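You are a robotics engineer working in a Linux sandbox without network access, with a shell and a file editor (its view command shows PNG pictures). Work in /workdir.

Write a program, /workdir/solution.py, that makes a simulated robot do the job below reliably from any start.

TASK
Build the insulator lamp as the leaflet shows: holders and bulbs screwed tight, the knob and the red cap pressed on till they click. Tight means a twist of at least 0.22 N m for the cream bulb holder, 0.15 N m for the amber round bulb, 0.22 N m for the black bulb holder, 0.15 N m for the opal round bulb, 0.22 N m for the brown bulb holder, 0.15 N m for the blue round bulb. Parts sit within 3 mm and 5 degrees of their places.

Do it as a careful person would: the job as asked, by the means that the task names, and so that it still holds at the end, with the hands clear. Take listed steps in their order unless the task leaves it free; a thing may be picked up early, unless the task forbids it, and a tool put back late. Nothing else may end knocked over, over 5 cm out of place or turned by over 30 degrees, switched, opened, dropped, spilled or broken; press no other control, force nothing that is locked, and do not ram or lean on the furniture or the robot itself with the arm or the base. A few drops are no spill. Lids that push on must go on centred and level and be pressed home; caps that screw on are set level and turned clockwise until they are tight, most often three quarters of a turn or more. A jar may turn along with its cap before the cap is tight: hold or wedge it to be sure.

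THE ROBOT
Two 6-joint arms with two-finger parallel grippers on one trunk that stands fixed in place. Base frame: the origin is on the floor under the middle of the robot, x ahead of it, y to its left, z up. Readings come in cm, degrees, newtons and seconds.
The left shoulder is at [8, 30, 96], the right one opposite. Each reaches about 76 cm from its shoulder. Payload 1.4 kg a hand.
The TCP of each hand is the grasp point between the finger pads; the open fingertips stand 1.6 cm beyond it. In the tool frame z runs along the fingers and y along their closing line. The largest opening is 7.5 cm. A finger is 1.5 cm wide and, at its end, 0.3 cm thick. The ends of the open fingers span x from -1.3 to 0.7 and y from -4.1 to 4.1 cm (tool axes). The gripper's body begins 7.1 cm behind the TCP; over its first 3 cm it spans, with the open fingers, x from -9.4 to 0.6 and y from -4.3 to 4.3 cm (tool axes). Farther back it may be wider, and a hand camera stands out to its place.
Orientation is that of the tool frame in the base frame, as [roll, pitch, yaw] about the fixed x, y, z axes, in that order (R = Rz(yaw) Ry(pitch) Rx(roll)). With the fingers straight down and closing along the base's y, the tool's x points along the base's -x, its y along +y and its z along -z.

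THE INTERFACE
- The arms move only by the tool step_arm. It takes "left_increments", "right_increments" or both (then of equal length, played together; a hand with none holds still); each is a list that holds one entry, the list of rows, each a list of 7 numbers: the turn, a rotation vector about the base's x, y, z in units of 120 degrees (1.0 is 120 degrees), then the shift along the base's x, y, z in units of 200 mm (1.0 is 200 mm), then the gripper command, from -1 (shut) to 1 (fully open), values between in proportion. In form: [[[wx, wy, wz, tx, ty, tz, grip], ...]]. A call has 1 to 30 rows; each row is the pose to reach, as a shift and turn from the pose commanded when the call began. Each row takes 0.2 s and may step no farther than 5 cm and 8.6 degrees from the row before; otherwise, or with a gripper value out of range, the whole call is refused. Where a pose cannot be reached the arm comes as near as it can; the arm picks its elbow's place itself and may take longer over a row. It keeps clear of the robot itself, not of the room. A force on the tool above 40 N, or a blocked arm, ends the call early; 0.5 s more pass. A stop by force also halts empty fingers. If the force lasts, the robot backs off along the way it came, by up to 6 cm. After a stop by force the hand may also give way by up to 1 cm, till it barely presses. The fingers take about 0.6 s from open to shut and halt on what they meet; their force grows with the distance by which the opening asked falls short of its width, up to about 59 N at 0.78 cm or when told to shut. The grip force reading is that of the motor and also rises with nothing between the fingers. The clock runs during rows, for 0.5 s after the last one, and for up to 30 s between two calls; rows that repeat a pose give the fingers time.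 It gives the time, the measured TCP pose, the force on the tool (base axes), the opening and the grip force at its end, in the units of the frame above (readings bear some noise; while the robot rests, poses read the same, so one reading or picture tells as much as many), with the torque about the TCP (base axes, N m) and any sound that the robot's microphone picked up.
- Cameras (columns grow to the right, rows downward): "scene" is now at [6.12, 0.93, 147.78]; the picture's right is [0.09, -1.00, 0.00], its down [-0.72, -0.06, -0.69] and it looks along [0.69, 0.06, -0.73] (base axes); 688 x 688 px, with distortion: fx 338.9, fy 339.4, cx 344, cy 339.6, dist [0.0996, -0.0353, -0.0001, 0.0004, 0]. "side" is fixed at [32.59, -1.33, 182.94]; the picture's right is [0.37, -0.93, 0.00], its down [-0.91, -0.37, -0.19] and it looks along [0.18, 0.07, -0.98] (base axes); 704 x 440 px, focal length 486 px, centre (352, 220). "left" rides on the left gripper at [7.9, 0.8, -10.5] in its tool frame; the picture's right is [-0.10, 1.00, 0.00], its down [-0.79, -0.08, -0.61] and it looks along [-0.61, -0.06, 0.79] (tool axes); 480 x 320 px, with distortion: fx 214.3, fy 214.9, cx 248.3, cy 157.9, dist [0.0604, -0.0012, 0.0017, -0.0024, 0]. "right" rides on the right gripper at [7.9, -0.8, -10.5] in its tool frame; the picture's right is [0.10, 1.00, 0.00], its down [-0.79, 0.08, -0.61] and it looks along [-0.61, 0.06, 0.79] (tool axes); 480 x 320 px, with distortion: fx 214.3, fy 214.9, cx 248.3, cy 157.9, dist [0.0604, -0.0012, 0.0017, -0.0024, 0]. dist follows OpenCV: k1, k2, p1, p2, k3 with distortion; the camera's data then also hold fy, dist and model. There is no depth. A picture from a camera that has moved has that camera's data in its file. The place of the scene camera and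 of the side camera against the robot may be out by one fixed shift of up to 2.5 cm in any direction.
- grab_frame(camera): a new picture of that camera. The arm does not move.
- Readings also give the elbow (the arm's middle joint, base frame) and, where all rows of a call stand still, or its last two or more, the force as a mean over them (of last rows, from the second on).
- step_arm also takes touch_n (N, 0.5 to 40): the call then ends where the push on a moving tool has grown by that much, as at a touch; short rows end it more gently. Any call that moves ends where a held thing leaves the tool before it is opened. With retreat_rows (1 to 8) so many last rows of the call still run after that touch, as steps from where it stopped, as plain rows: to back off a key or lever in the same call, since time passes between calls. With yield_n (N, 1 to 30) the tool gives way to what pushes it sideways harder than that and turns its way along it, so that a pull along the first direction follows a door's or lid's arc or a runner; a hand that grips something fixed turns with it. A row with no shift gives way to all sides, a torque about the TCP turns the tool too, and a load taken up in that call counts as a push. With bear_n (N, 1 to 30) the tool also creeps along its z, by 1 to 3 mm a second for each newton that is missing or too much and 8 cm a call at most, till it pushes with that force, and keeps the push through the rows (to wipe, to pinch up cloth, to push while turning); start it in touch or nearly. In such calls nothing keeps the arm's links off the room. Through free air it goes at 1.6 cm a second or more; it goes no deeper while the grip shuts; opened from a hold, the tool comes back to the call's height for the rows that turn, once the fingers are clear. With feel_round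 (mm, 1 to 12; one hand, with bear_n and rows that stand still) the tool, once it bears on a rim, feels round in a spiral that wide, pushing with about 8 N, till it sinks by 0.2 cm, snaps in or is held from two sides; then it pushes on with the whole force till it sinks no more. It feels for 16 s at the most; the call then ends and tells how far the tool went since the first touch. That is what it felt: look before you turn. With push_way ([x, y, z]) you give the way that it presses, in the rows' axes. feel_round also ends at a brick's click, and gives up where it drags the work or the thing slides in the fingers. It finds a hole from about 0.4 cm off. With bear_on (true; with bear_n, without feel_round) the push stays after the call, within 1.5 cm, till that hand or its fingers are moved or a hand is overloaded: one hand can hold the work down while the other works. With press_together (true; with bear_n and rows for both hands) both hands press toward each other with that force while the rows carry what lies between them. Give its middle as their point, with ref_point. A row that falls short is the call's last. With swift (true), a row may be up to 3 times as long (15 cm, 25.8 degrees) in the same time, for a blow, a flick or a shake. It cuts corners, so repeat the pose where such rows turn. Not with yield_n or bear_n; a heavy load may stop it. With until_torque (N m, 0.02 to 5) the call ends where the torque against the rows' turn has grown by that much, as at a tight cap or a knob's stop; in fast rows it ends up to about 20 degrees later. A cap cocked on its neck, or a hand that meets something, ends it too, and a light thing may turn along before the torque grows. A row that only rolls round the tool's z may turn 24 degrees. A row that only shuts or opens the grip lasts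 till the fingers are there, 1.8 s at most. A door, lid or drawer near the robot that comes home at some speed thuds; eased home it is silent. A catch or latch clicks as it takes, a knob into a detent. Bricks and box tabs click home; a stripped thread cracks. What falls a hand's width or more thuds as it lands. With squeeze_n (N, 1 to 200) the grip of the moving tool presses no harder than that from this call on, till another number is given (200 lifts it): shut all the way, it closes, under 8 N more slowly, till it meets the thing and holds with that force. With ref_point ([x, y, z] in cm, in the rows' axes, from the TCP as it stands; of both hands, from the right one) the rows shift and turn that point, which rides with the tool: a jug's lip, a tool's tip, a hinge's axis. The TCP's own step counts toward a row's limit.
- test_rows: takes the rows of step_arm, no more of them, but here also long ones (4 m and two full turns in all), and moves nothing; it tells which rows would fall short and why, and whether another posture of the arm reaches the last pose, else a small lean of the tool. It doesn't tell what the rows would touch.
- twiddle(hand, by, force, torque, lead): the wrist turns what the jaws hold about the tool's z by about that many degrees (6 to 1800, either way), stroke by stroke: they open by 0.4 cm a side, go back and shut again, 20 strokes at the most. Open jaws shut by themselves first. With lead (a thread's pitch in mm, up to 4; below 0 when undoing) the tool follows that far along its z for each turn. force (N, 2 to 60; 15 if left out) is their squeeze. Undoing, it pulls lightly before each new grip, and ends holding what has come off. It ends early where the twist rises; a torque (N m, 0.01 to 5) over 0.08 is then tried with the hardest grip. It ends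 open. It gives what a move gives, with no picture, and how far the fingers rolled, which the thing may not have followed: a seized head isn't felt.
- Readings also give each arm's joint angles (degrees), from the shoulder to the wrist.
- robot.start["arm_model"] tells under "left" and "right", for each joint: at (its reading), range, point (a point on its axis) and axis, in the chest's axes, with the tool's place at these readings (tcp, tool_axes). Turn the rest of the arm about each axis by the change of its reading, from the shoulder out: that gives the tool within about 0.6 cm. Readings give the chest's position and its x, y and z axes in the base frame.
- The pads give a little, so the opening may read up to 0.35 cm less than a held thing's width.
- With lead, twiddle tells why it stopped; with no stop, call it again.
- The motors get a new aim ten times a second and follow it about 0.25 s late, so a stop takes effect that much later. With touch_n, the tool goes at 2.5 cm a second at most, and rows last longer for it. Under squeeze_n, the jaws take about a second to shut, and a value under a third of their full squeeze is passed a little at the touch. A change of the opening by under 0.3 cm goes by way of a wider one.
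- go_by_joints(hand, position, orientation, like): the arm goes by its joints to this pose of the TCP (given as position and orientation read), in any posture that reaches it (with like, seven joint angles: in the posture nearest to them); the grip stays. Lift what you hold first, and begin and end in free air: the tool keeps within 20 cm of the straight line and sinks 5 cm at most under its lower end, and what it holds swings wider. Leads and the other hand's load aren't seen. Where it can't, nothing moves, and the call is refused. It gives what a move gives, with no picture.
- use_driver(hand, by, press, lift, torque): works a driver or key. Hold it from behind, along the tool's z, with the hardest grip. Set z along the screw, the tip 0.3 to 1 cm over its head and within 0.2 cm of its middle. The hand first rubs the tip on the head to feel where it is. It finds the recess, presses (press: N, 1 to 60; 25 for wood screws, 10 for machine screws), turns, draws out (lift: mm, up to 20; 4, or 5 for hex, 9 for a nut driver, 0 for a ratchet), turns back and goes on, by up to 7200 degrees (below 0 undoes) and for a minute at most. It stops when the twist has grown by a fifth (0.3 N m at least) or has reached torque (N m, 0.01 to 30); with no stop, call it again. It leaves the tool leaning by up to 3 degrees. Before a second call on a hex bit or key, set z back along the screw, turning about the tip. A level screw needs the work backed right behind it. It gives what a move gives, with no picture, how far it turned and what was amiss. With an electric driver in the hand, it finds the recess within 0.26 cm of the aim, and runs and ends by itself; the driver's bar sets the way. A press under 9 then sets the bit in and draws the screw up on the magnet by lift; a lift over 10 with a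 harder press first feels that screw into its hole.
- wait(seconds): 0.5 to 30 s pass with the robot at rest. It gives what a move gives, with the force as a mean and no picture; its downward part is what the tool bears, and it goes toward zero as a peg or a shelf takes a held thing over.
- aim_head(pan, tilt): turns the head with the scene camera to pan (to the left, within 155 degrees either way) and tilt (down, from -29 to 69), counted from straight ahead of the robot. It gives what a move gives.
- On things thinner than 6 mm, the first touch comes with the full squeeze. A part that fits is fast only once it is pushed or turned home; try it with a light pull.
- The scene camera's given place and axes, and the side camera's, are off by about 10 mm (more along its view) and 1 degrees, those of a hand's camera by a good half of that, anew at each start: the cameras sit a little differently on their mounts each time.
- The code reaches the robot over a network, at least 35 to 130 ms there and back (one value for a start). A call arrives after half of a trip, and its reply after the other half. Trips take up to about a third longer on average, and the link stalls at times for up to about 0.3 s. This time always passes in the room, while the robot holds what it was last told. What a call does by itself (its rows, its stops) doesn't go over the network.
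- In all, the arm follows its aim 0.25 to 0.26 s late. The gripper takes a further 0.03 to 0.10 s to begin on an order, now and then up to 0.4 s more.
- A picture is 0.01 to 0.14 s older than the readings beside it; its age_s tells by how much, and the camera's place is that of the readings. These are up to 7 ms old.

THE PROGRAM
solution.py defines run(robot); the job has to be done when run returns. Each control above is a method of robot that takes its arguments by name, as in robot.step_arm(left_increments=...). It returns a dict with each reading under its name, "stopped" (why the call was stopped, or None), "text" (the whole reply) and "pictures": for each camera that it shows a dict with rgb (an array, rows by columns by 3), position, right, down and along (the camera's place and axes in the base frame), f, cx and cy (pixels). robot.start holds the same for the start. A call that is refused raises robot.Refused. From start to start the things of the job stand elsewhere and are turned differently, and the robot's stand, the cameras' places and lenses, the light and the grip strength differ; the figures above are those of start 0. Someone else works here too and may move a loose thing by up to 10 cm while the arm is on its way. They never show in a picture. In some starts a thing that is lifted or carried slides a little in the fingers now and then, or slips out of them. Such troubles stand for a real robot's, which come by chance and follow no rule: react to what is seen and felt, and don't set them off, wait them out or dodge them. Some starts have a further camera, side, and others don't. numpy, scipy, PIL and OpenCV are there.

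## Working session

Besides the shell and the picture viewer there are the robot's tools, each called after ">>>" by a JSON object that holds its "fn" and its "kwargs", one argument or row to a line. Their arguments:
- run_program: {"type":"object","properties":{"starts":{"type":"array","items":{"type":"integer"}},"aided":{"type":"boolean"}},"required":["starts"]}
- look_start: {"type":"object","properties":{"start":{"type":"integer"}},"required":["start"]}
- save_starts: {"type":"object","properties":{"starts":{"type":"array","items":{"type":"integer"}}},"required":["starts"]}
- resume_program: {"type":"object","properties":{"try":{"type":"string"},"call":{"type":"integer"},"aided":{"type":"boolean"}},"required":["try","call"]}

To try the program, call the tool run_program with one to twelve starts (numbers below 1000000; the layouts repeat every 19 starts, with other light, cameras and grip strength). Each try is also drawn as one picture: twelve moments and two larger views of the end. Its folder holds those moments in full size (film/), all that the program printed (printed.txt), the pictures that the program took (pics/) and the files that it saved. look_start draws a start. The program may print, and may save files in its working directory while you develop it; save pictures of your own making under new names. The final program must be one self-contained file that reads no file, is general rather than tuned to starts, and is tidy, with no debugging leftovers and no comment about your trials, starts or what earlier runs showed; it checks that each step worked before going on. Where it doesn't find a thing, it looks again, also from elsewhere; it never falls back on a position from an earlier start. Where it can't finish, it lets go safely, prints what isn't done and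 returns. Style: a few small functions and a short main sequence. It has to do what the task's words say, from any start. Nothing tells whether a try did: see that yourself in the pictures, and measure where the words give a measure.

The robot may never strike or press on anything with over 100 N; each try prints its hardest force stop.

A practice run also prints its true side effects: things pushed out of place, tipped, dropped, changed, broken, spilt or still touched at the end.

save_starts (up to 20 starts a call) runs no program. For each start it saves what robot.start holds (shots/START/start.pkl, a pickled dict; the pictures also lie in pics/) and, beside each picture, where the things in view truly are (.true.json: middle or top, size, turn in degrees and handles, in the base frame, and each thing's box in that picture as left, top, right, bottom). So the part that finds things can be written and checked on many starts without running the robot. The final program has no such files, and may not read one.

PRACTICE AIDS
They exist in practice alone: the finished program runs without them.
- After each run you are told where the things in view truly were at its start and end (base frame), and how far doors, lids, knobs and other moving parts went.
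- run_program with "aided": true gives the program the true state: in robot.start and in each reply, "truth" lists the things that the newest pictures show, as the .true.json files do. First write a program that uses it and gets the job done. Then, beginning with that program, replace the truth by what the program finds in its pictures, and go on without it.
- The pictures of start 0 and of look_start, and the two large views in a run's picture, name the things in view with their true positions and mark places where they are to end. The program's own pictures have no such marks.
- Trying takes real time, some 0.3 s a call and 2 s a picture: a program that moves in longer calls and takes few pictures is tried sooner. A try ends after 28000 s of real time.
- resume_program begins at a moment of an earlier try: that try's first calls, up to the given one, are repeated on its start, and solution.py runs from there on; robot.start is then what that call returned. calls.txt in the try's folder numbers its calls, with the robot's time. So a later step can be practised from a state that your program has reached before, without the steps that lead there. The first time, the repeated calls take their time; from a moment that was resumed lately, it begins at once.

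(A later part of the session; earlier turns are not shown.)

```bash
cd /workdir && cat src/d_arm.py src/e_plan.py src/g_cell.py src/z_dev.py
```

```text
# ---------------------------------------------------------------- arms

def between(A, B, share):
    """The pose that share of the way from A to B."""
    return pose(A[:3, 3] + (B - A)[:3, 3] * share, rotvec(B @ inv(A)) * share) @ pose(-A[:3, 3]) @ A


def raised(T, height):
    return pose(Z * height) @ T


def turned(T, point, angle):
    """T turned about the upright axis through a point."""
    return pose(point, Z * angle) @ pose(-point) @ T


class Arm:
    """One arm with its gripper and camera. Poses given to it are true poses of the tool."""

    def __init__(self, cell, side):
        self.cell, self.side = cell, side
        self.wrist = Wrist(cell.belief, side, self.read_pose())
        self.mount = inv(self.read_pose()) @ camera_pose(cell.reply["pictures"][side])
        self.camera = Frame(cell.belief, self.mount, [0.5] * 6, self.wrist)
        self.fingers = [Frame(cell.belief, pose(), [0] * 6, self.wrist, [finger(sign)]) for sign in (1, -1)]
        self.opening, self.held = 7.5, None
        self.refresh()

    def reading(self, name):
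        return np.array(self.cell.reply[f"{self.side}_{name}"])

    def read_pose(self):
        return pose(self.reading("position"), Rotation.from_euler("xyz", self.reading("orientation") * DEG).as_rotvec() / DEG)

    def refresh(self):
        self.wrist.read(self.read_pose())
        for frame, sign in zip(self.fingers, (1, -1)):
            frame.origin = pose(Y * sign * self.reading("width") / 2)

    def pose(self):
        return self.wrist.pose()

    def spare(self, joints):
        """How many degrees the tightest joint has left."""
        return np.minimum(joints - LOWEST, HIGHEST - joints).min(-1)

    def send(self, reads, **options):
        """Steps through poses as the arm reads them; gives the reason if it stopped early."""
        for first in range(0, len(reads), 30):
            now, grip = self.read_pose(), self.opening / 3.75 - 1
            rows = [[*rotvec(T @ inv(now)) / 120, *(T - now)[:3, 3] / 20, grip] for T in reads[first:first + 30]]
            self.cell.call("step_arm", **{f"{self.side}_increments": [np.array(rows).tolist()]}, **options)
            if self.cell.reply["stopped"]:
                return self.cell.reply["stopped"]

    def run(self, path, step=3.5, **options):
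        """Runs through a path of joint readings, at most step cm a row."""
        path = np.vstack([self.wrist.joints] + list(path))
        fine = np.vstack([np.linspace(a, b, int(abs(b - a).max() / 2) + 1, endpoint=False) for a, b in zip(path, path[1:])] + [path[-1]])
        tools = [chain(self.side, joints)[-1] for joints in fine]
        cost = np.cumsum([0] + [max(norm((B - A)[:3, 3]) / step, norm(rotvec(B @ inv(A))) / min(7, 4 * step)) + 1e-6
                                for A, B in zip(tools, tools[1:])])
        marks = np.linspace(0, cost[-1], int(cost[-1]) + 2)[1:]
        rows = np.transpose([np.interp(marks, cost, angles) for angles in fine.T])
        return self.send([chain(self.side, joints)[-1] for joints in rows], **options)

    def follow(self, poses, step=3.5, **options):
        """Moves on straight lines through these poses."""
        poses = [self.pose()] + list(poses)
        fine = [between(A, B, share) for A, B in zip(poses, poses[1:])
                for share in np.linspace(0, 1, int(norm((B - A)[:3, 3]) / 1.5) + 2)[1:]]
        return self.run([self.wrist.joints_for(T) for T in fine], step, **options)

    def settle(self, target, within=0.1, tries=3):
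        """Takes up what the soft joints have left of a move."""
        for _ in range(tries):
            if norm((target - self.pose())[:3, 3]) > within:
                self.follow([target])

    def jaws(self, opening, **options):
        self.opening = float(np.clip(opening, 0, 7.5))
        self.send([self.read_pose()], **options)
        return self.reading("width")

    def look(self):
        """Takes a picture and corrects the belief by the fingers and by all that stands still."""
        picture = self.cell.robot.grab_frame(camera=self.side)["pictures"][self.side]
        self.wrist.read(camera_pose(picture) @ inv(self.mount))
        view = View(picture, self.camera, self.cell.things() + self.fingers, last_row=250)
        if not self.held:
            for frame in self.fingers:
                view.track(frame, least=0.7)
        view.fits = view.track_all([thing for thing in self.cell.things() if thing is not self.held])
        return view


# ---------------------------------------------------------------- room for the hands

PAD = np.array([0.2, 0, 1.0])


def cloud(corners, spacing):
    """Points on all lines between the corners of a solid."""
    corners = np.array(corners, float)
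    points = np.vstack([np.linspace(a, b, int(norm(a - b) / spacing) + 2) for a in corners for b in corners])
    return points[np.unique(np.rint(points / spacing), axis=0, return_index=True)[1]]


def balls(points, radius):
    return np.c_[points, np.full(len(points), radius)]


FINGER = balls(np.vstack([FINGER_CORNERS, cloud(FINGER_CORNERS, 1.0)]), 0)
PALM = np.vstack([
    balls(cloud([(x, y, z) for x in (-8.6, -0.2) for y in (-3.7, 3.7) for z in (-7.9, -9.5)], 1.7), 1.0),
    balls([(-4.4, 0, -12), (-4.4, 0, -16)], 4.2),
    balls([(2.5, 0, -11), (5.5, 0, -11.5), (8.4, -0.8, -11.2), (8.4, 0.8, -11.2)], 1.7)])


def hand_balls(opening):
    one = FINGER + [0, opening / 2, 0, 0]
    return np.vstack([one, one * [1, -1, 1, 1], PALM])


def footprint(thing, solid):
    """An upright rounded box round a solid: x, y, its heading's cosine and sine, half sizes, rounding and top."""
    T = thing.pose()
    if isinstance(solid, Block):
        return [*apply(T, solid.centre)[:2], *T[:2, 0], *solid.half[:2], 0, T[2, 3] + solid.centre[2] + solid.half[2]]
    centre, axis = apply(T, solid.centre), T[:3, 2]
    lean = norm(axis[:2])
    return [*centre[:2], *unit(axis[:2] + 1e-6), lean * solid.height / 2, 0, solid.radius,
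            centre[2] + abs(axis[2]) * solid.height / 2 + lean * solid.radius]


class Room:
    """The things that an arm has to keep clear of."""

    def __init__(self, cell, leave_out=()):
        self.boxes = np.array([footprint(thing, solid) for thing in cell.things() + cell.furniture
                               for solid in thing.solids if thing not in leave_out])

    def gaps(self, spheres):
        """The least gap between these spheres and each thing; the last is the table."""
        x, y, z, radius = spheres.T
        boxes = self.boxes[self.boxes[:, 7] > (z - radius).min() - 3]
        cx, cy, c, s, a, b, rounding, top = boxes.T[..., None]
        along, across = abs((x - cx) * c + (y - cy) * s) - a, abs((y - cy) * c - (x - cx) * s) - b
        aside = np.hypot(np.maximum(along, 0), np.maximum(across, 0)) + np.minimum(np.maximum(along, across), 0) - rounding
        return np.append((np.maximum(aside, z - top) - radius).min(1), (z - radius).min() - TABLE)

    def arm_gaps(self, side, joints, hand, shift=0):
        """The gaps round an arm whose true joint angles are given, with the spheres hand on its tool."""
        frames = chain(side, joints)
        forearm = balls(np.linspace(frames[3][:3, 3], frames[2][:3, 3], 6), 4.2)
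        spheres = np.vstack([np.c_[apply(frames[-1], hand[:, :3]), hand[:, 3]], forearm])
        spheres[:, :3] += shift
        return self.gaps(spheres)

    def cost(self, arm, poses, opening):
        """How awkward these poses are for an arm; infinite if one is out of reach or touches something."""
        total, hand = 0, hand_balls(opening)
        for T in poses:
            joints = joints_for(arm.side, pose(-arm.wrist.errors[18:]) @ T)
            spare = arm.spare(joints - arm.wrist.errors[:6])
            if spare < 0:
                return np.inf
            gaps = self.arm_gaps(arm.side, joints, hand, arm.wrist.errors[18:] + 0.5 * Z)
            if gaps.min() < 0.3:
                return np.inf
            total += 3 * np.exp(-spare / 6) + 4 * np.exp(-np.square(gaps / 0.9)).sum()
        return total / len(poses)


def grip_pose(foot, hold, yaw, tilt):
    """The tool with its pads on an upright part that stands at foot, at the height hold."""
    return aim(foot + Z * hold, yaw, tilt) @ pose(-PAD)


def backed(T, distance):
    return T @ pose(-Z * distance)


def heading(side, point):
    x, y = (point - shoulder(side))[:2]
    return np.degrees(np.arctan2(y, x))


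def travel(arm, target):
    """Takes the arm to a pose, over all that is in the way."""
    room, hand = Room(arm.cell, [arm.held]), hand_balls(arm.reading("width"))
    if arm.held:
        shape = arm.held.solids[0]
        rim = Round.SPOKES[::6] * shape.radius
        hand = np.vstack([hand, balls(apply(arm.held.origin, np.vstack([rim, rim + Z * shape.height / 2, [[0, 0, 0]]])), 0)])

    def gap(path):
        return min(room.arm_gaps(arm.side, joints + arm.wrist.errors[:6], hand, arm.wrist.errors[18:]).min()
                   for a, b in zip(path, path[1:]) for joints in np.linspace(a, b, int(abs(b - a).max() / 2.5) + 2))

    def via(T, height, inward):
        way = (shoulder(arm.side) - T[:3, 3]) * [1, 1, 0]
        shift = unit(way) * np.clip(norm(way) - 32, 0, inward) + Z * max(height - T[2, 3], 0)
        return np.clip(arm.wrist.joints_for(pose(shift) @ T), LOWEST, HIGHEST)

    start, end = arm.wrist.joints, arm.wrist.joints_for(target)
    wanted = min(2.5, 0.8 * gap([start, start]), 0.8 * gap([end, end]))
    best = -np.inf, None
    for height, inward in [(0, 0), (86, 0), (90, 0), (94, 0), (90, 8), (98, 0), (96, 8), (103, 0), (102, 8), (108, 5), (108, 15)]:
        path = [start, via(arm.pose(), height, inward), via(target, height, inward), end]
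        best = max(best, (min(gap(path), gap(path[1:3]) - 1 + (height == 0)), path), key=lambda each: each[0])
        if best[0] >= wanted:
            break
    return arm.run(best[1][1:])


# ---------------------------------------------------------------- the bench

HOLD = {"cup": 0.95, "insulator": 1.0, "sleeve": 1.5, "collar": 0.95, "holder": 2.4, "bulb": 4.4, "knob": 1.1, "cap": 1.0}


class Part(Frame):
    def __init__(self, belief, name, origin, sigma):
        self.name, self.kind = name, name.split()[-1]
        self.shape = SHAPES[self.kind]
        super().__init__(belief, origin, sigma, solids=[self.shape])

    def foot(self):
        return self.pose()[:3, 3]


class Cell:
    """The robot and all that is known about its bench."""

    def __init__(self, robot):
        self.robot, self.reply, self.belief = robot, robot.start, Belief()
        self.base, self.parts, self.furniture = None, [], []
        self.arms = [Arm(self, side) for side in SIDE]

    def things(self):
        return [self.base] + self.parts if self.base else self.parts

    def call(self, control, **arguments):
        self.reply = getattr(self.robot, control)(**arguments)
        for arm in self.arms:
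            arm.refresh()


def park(arm):
    travel(arm, aim([15, 52 * SIDE[arm.side], 100], 68 * SIDE[arm.side], 0))


# ---- DEV harness
import pickle, time, os, glob, traceback
np.set_printoptions(precision=2,suppress=True,linewidth=200)
_LOG=open('dbg.txt','w')
def log(*a):
    _LOG.write(' '.join(map(str,a))+'\n'); _LOG.flush()
class Spy:
    def __init__(s,robot): s.r=robot; s.start=robot.start; s.Refused=robot.Refused; s.n=0; s.truth=robot.start.get('truth'); s.pics=0; s.verbose=False
    def __getattr__(s,k):
        f=getattr(s.r,k)
        def g(**kw):
            r=f(**kw); s.n+=1
            if k=='grab_frame':
                s.truth=r.get('truth'); s.pic=r['pictures'][kw['camera']]; s.pics+=1
            else:
                ex=[l for l in r['text'].split('\n') if l.strip() and not l.startswith(('clock','left_','right_','chest','head','left joints','right joints'))]
                if ex or r.get('stopped'): log(f'   #{s.n} >',r.get('stopped'),'|',' / '.join(ex)[:400])
            return r
        return g
def state(arm):
    T=arm.pose(); return f"#{arm.cell.robot.n} t{arm.cell.reply['clock']:.0f} p{T[:3,3]} F{arm.reading('force')} T{arm.reading('wrist_torque')} w{arm.reading('width')} g{arm.reading('gripper_force')}"
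def truth_of(cell,name,near):
    c=[t for t in cell.robot.truth or [] if t['name']==name]
    return min(c,key=lambda t:norm(np.array(t['centre'])-near)) if c else None
def tr(cell,part):
    t=truth_of(cell,part.name,part.foot())
    return t and f"true {t['centre']} tilt {t['tilt']} yaw {t['yaw']} z {t['foot_top_z']}"
def snap(view,name,s=2):
    im=cv2.resize(np.clip(view.rgb,0,255).astype(np.uint8),None,fx=s,fy=s,interpolation=cv2.INTER_CUBIC)
    for t in view.things:
        m,sp,sh=view.outline(t,t.pose())
        for u,v in (view.project(apply(inv(view.camera.pose())@t.pose(),m))+.5)*s-.5: cv2.circle(im,(int(round(u)),int(round(v))),0,(255,0,255),-1)
    cv2.imwrite(name+'.jpg',im[:,:,::-1])
def _pack(o,seen):
    return o
def checkpoint(cell,name):
    robot=cell.robot; cell.robot=None; rep=cell.reply; cell.reply={k:v for k,v in rep.items() if k!='pictures'}
    class P(pickle.Pickler):
        def persistent_id(s,o):
            return o.__name__ if isinstance(o,type) and globals().get(o.__name__) is o and o.__name__ in ('Cell','Arm','Part','Frame','Wrist','Belief','Round','Block') else None
    with open(f'ck_{name}_{robot.n}.pkl','wb') as f: P(f).dump((robot.n,cell))
    cell.robot=robot; cell.reply=rep; log('CHECKPOINT',name,'call',robot.n,'clock',rep['clock'])
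def restore(robot,path):
    class U(pickle.Unpickler):
        def persistent_load(s,n): return globals()[n]
    robot.n,cell=U(open(path,'rb')).load(); cell.robot=robot; log('restored',cell.reply['clock'],robot.start.get('clock')); return cell
def from_truth(cell):
    for t in cell.robot.truth:
        if 'base' in t['name']: cell.base=Frame(cell.belief,pose([*t['centre'][:2],TABLE],Z*(t['yaw']+90)),[.1,.1,0,0,0,.5],solids=[SLAB,*PEGS.values()])
        else: cell.parts.append(Part(cell.belief,t['name'],pose([*t['centre'][:2],TABLE]),[.07,.07,0,0,0,0]))
```

```bash
cd /workdir && cat dev/x1.py dev/x5.py dev/core.py dev/fake.py mk.sh
```

```text
def best_yaw(room,arm,foot,hold,tilt,opening,poses):
    h=heading(arm.side,foot)
    return min((room.cost(arm,poses(grip_pose(foot,hold,h+d,tilt)),opening)+abs(d)/60,h+d) for d in range(-90,91,10))
def calibrate(arm):
    c=arm.cell.base.pose()[:3,3]; s=SIDE[arm.side]
    for (dx,dy,z),dyaw,tilt in [((-10,12,96),0,0),((-8,2,92),-35,15),((-10,8,92),35,20),((-8,10,90),0,45)]:
        p=np.array([c[0]+dx,c[1]+s*dy,z]); 
        while True:
            T=aim(p,heading(arm.side,p)+dyaw,tilt)
            if arm.spare(joints_for(arm.side,T))>8: break
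            p=p+unit((shoulder(arm.side)-p)*[1,1,0])
        travel(arm,T); T0=arm.pose(); v=arm.look(); d=inv(T0)@arm.pose()
        log('cal',p,d[:3,3],rotvec(d),' '.join('%.2f'%f.quality for f in v.fits.values() if f))
    log(arm.wrist.errors)
def peg_top(cell,peg): return apply(cell.base.pose(),PEGS[peg].at+Z*PEGS[peg].height)
def pick(arm,part,tilt,squeeze=20):
    cell=arm.cell; op=min(7.5,2*part.shape.radius+1.6); hold=HOLD[part.kind]
    c,yaw=best_yaw(Room(cell,[part]),arm,part.foot(),hold,tilt,op,lambda T:[T,backed(T,2.5),backed(T,5),raised(T,6)])
    log('PICK',part.name,part.foot(),'cost',c,'yaw',yaw,'tilt',tilt); assert c<1e9
    arm.opening=op
    G=lambda:grip_pose(part.foot(),hold,yaw,tilt)
    travel(arm,backed(G(),5)); v=arm.look(); log(' pre',part.foot(),v.fits.get(part) and v.fits[part].quality,tr(cell,part))
    arm.follow([backed(G(),1)],2); arm.follow([G()],1); log(' at',(G()-arm.pose())[:3,3]); arm.settle(G(),.12,2); log(' at',(G()-arm.pose())[:3,3],state(arm))
    v=arm.look(); snap(v,f'p{cell.robot.n}'); log(' at',(G()-arm.pose())[:3,3],v.fits.get(part) and v.fits[part].quality)
    arm.jaws(0,squeeze_n=squeeze); log(' shut',state(arm))
    rel=inv(arm.pose())@part.pose(); z=unit(rel[:3,2]*[1,0,1]); o=np.eye(4); o[:3,:3]=np.c_[np.cross(Y,z),Y,z]; o[:3,3]=rel[:3,3]*[1,0,1]
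    part.attach(arm.wrist,o,[1,0,1,0,1,0],[.08,.04,.08,.7,1.5,0]); arm.held=part
    arm.follow([raised(arm.pose(),6)],2); see_held(arm); log(' up',state(arm))
def see_held(arm,name='h'):
    part=arm.held; o=part.origin; v=arm.look(); part.belief.loosen(part.slots,[.02,.01,.02,.1,.5,0]); f=v.track(part); d=inv(o)@part.origin; snap(v,f'{name}{arm.cell.robot.n}')
    log('  held q',f and round(f.quality,2),'moved',d[:3,3],rotvec(d),'centre',apply(part.pose(),part.shape.centre),'axis',part.pose()[:2,2]/DEG,tr(arm.cell,part),'base q',v.fits.get(arm.cell.base) and round(v.fits[arm.cell.base].quality,2))
    return v
def upright(arm,foot):
    "tool pose that stands the held part upright at foot"
    T=arm.held.pose(); w=np.cross(T[:3,2],Z)/DEG
    return pose(foot,w)@pose(-T[:3,3])@arm.pose()
def over(arm,peg,tilt,seat,up=1.5):
    cell=arm.cell; part=arm.held; top=peg_top(cell,peg); hold=HOLD[part.kind]; low=top*[1,1,0]+Z*seat
    c,yaw=best_yaw(Room(cell,[part]+[p for p in cell.parts if p.parent is cell.base and norm((p.foot()-top)[:2])<1]),arm,low,hold,tilt,2*part.shape.radius+1,lambda T:[T,backed(T,4),raised(T,top[2]-seat+up)])
    log('OVER',peg,top,'cost',c,'yaw',yaw); assert c<1e9
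    travel(arm,grip_pose(top+Z*(up+1),hold,yaw,tilt)); see_held(arm)
    arm.follow([upright(arm,peg_top(cell,peg)+Z*up)],1); see_held(arm)
def err(arm,peg): return arm.held.foot()-peg_top(arm.cell,peg)
def release(arm,peg,seat):
    part=arm.held; cell=arm.cell
    arm.jaws(2*part.shape.radius+1.0); arm.held=None; log(' open',state(arm))
    part.attach(cell.base,pose(PEGS[peg].at*[1,1,0]+Z*(seat-TABLE)),[0]*6,[.05,.05,.1,0,0,0])
    arm.follow([backed(arm.pose(),5)],2); v=arm.look(); snap(v,f'r{cell.robot.n}'); log(' after',part.foot(),v.fits.get(part) and v.fits[part].quality,tr(cell,part))
def setup(robot):
    cell=Cell(robot)
    for a in cell.arms: a.run([a.wrist.joints_for(aim([15,52*SIDE[a.side],100],68*SIDE[a.side],0))])
    robot.grab_frame(camera='scene'); from_truth(cell); log(len(cell.parts),'parts')
    return cell
def get(cell,name,arm):
    return min([p for p in cell.parts if p.name==name and p.parent is None],key=lambda p:abs(norm((p.foot()-shoulder(arm.side))[:2])-40))
def spin(arm,centre,angle,**kw):
    T=arm.pose(); n=int(abs(angle)/4)+1
    return arm.run([arm.wrist.joints_for(turned(T,centre,angle*(i+1)/n)) for i in range(n)],kw.pop('step',1.5),**kw)
def yaw_of(arm): v=arm.pose()[:3,1]; return np.degrees(np.arctan2(-v[0],v[1]))
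def peek(arm,part):
    arm.cell.robot.grab_frame(camera=arm.side); t=truth_of(arm.cell,'oak lamp base',part.foot()); return f"{tr(arm.cell,part)} base {t and (t['centre'],t['yaw'])}"
def screw_on(L,part,peg,squeeze,torque,strokes=14,tilt=40):
    cell=L.cell; h=heading('left',part.foot()); hold=HOLD[part.kind]
    for stroke in range(strokes):
        G=grip_pose(part.foot(),hold,h+65,tilt); spin(L,part.foot(),h+65-yaw_of(L),step=3.5); L.settle(G,.15,1); v=L.look(); snap(v,f'b{cell.robot.n}'); log('  back',(G-L.pose())[:3,3],part.origin[:3,3],v.fits[part].quality,tr(cell,part)); L.jaws(0,squeeze_n=squeeze); log('  shut',state(L))
        st=spin(L,part.foot(),-130,step=3.5,until_torque=torque); log(stroke,'yaw %.0f'%(yaw_of(L)-h),state(L),peek(L,part))
        if st: 
            cell.call('wait',seconds=.5); log('  waited',state(L)); return
        L.jaws(2*part.shape.radius+1)
def run(robot):
    robot=Spy(robot)
    try:
        cell=restore(robot,'/workdir/runs/007_start17/ck_s8_313.pkl'); L,R=cell.arms; peg='short rod'
        part=L.held; L.jaws(4.8); L.held=None
        part.attach(cell.base,pose(PEGS[peg].at*[1,1,0]+Z*9.2),[0]*6,[.02,.02,.1,0,0,0]); holder=part
        screw_on(L,part,peg,30,.2)
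        L.jaws(4.8); L.follow([backed(L.pose(),5)],2); log(peek(L,part)); part.attach(cell.base,pose(PEGS[peg].at*[1,1,0]+Z*9.0),[0]*6,[.02,.02,.02,0,0,0])
        cell.parts+=[Part(cell.belief,'black knob',pose([38.54,2.05,74]),[.2,.2,0,0,0,0]),Part(cell.belief,'red cap',pose([28.38,9.56,74]),[.2,.2,0,0,0,0])]
        for name,peg in (('red cap','switch'),('black knob','dimmer')):
            part=get(cell,name,L); pick(L,part,30,200); over(L,peg,30,TABLE+BASE_TOP+.2)
            for up in (.9,.5,.3): L.follow([upright(L,peg_top(cell,peg)+Z*up)],1); see_held(L); log('err',err(L,peg))
            checkpoint(cell,part.kind)
            for k in range(14):
                L.send([raised(L.read_pose(),-.12),raised(L.read_pose(),-.25)]); log('    ',err(L,peg),state(L))
                if L.reading('force')[2]>22: break
            see_held(L,'i'); log('seat',part.foot()[2]-TABLE-BASE_TOP)
            L.send([raised(L.read_pose(),.8)]); log('    ',err(L,peg),state(L))
            release(L,peg,TABLE+BASE_TOP+.2); log(part.origin[:3,3])
        checkpoint(cell,'pressed')
        peg='short rod'; part=get(cell,'amber round bulb',L); pick(L,part,40,25)
        mouth=lambda:holder.foot()+Z*5; h=heading('left',mouth())
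        travel(L,grip_pose(mouth()+Z*2,HOLD['bulb'],h+45,40)); see_held(L)
        for up in (.8,0): L.follow([upright(L,mouth()+Z*up)],1); see_held(L); log('err',part.foot()-mouth())
        checkpoint(cell,'bulb')
        for k in range(12):
            L.send([raised(L.read_pose(),-.15),raised(L.read_pose(),-.3)]); log('    ',part.foot()-mouth(),state(L))
            if L.reading('force')[2]>4: break
        see_held(L)
        spin(L,part.foot(),-110,bear_n=2,push_way=[0,0,-1]); log('first',state(L),peek(L,part))
        z=part.foot()[2]-TABLE; L.jaws(5.5); L.held=None
        part.attach(cell.base,pose(PEGS[peg].at*[1,1,0]+Z*z),[0]*6,[.02,.02,.3,0,0,0])
        screw_on(L,part,peg,25,.12)
        for k in range(10): spin(L,part.foot(),-5); log('more yaw %.0f'%(yaw_of(L)-h),state(L),peek(L,part))
        L.jaws(5.5); spin(L,part.foot(),h+40-yaw_of(L),step=3); L.settle(grip_pose(part.foot(),HOLD['bulb'],h+40,40)); L.jaws(0,squeeze_n=200)
        for k in range(12): spin(L,part.foot(),-5); log('hard yaw %.0f'%(yaw_of(L)-h),state(L),peek(L,part),tr(cell,holder))
        L.jaws(5.5); L.follow([backed(L.pose(),7)],2); snap(L.look(),'end')
    except Exception: log(traceback.format_exc())
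import os; os.environ['OMP_NUM_THREADS']='1'; os.environ['OPENBLAS_NUM_THREADS']='1'
import glob,pickle,time,sys
for f in sorted(glob.glob('/workdir/src/[a-y]_*.py')): exec(compile(open(f).read(),f,'exec'))
cv2.setNumThreads(1)
np.set_printoptions(precision=2,suppress=True,linewidth=170)
from vw import sheet
def overlay(view,things,s=2,col=(255,0,255),rgb=None):
    im=cv2.resize(np.clip(view.rgb,0,255).astype(np.uint8) if rgb is None else rgb,None,fx=s,fy=s,interpolation=cv2.INTER_CUBIC)
    for t in things:
        if not t.solids: continue
        m,sp,sh=view.outline(t,t.pose())
        if len(m)==0: continue
        for u,v in (view.project(apply(inv(view.camera.pose())@t.pose(),m))+.5)*s-.5:
            cv2.circle(im,(int(round(u)),int(round(v))),0 if s<3 else 1,col,-1)
    return im
"kinematic stand-in for the robot: catches crashes before a real try"
import sys,os,pickle,json,glob,numpy as np
os.makedirs('/tmp/fk',exist_ok=True); os.chdir('/tmp/fk')
ns={'__name__':'sol'}; exec(compile(open('/workdir/solution.py').read(),'solution.py','exec'),ns)
from scipy.spatial.transform import Rotation
class Fake:
    class Refused(Exception): pass
    def __init__(s,st):
        s.start=pickle.load(open(f'/workdir/shots/{st}/start.pkl','rb')); s.r=dict(s.start); th={}
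        for f in glob.glob(f'/workdir/shots/{st}/pics/*.true.json'):
            for t in json.load(open(f))['things']: th[(t['name'],tuple(t['centre']))]=t
        s.truth=list(th.values()); s.T={h:ns['pose'](s.r[h+'_position'],Rotation.from_euler('xyz',s.r[h+'_orientation'],degrees=True).as_rotvec(degrees=True)) for h in ('left','right')}
        s.M={h:np.linalg.inv(s.T[h])@ns['camera_pose'](s.start['pictures'][h]) for h in s.T}
    def step_arm(s,**kw):
        r=dict(s.r); r['text']=''; r['stopped']=None
        for h in s.T:
            if h+'_increments' in kw:
                rows=np.array(kw[h+'_increments'][0]); assert len(rows)<=30; prev=s.T[h]
                for w in rows:
                    T=ns['pose']((0,0,0),w[:3]*120)@s.T[h]; T[:3,3]=s.T[h][:3,3]+w[3:6]*20
                    assert np.linalg.norm((T-prev)[:3,3])<=5 and np.linalg.norm(ns['rotvec'](T@np.linalg.inv(prev)))<=8.6; prev=T
                s.T[h]=T; r[h+'_position']=T[:3,3].tolist(); r[h+'_orientation']=Rotation.from_matrix(T[:3,:3]).as_euler('xyz',degrees=True).tolist(); r[h+'_width']=(w[6]+1)*3.75; r['clock']+=.2*len(rows)+.5
        s.r=r; return r
    def wait(s,**kw): return s.step_arm()
    def grab_frame(s,camera):
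        p=dict(s.start['pictures'][camera])
        if camera in s.T:
            C=s.T[camera]@s.M[camera]; p.update(position=C[:3,3],right=C[:3,0],down=C[:3,1],along=C[:3,2],rgb=p['rgb']*0+100)
        return dict(pictures={camera:p},truth=s.truth)
import time; t=time.time(); ns['run'](Fake(int(sys.argv[1]))); print('real',time.time()-t)
#!/bin/bash
cd /workdir; cat src/[a-y]_*.py src/z_dev.py "$@" > solution.py; python -m py_compile solution.py
```

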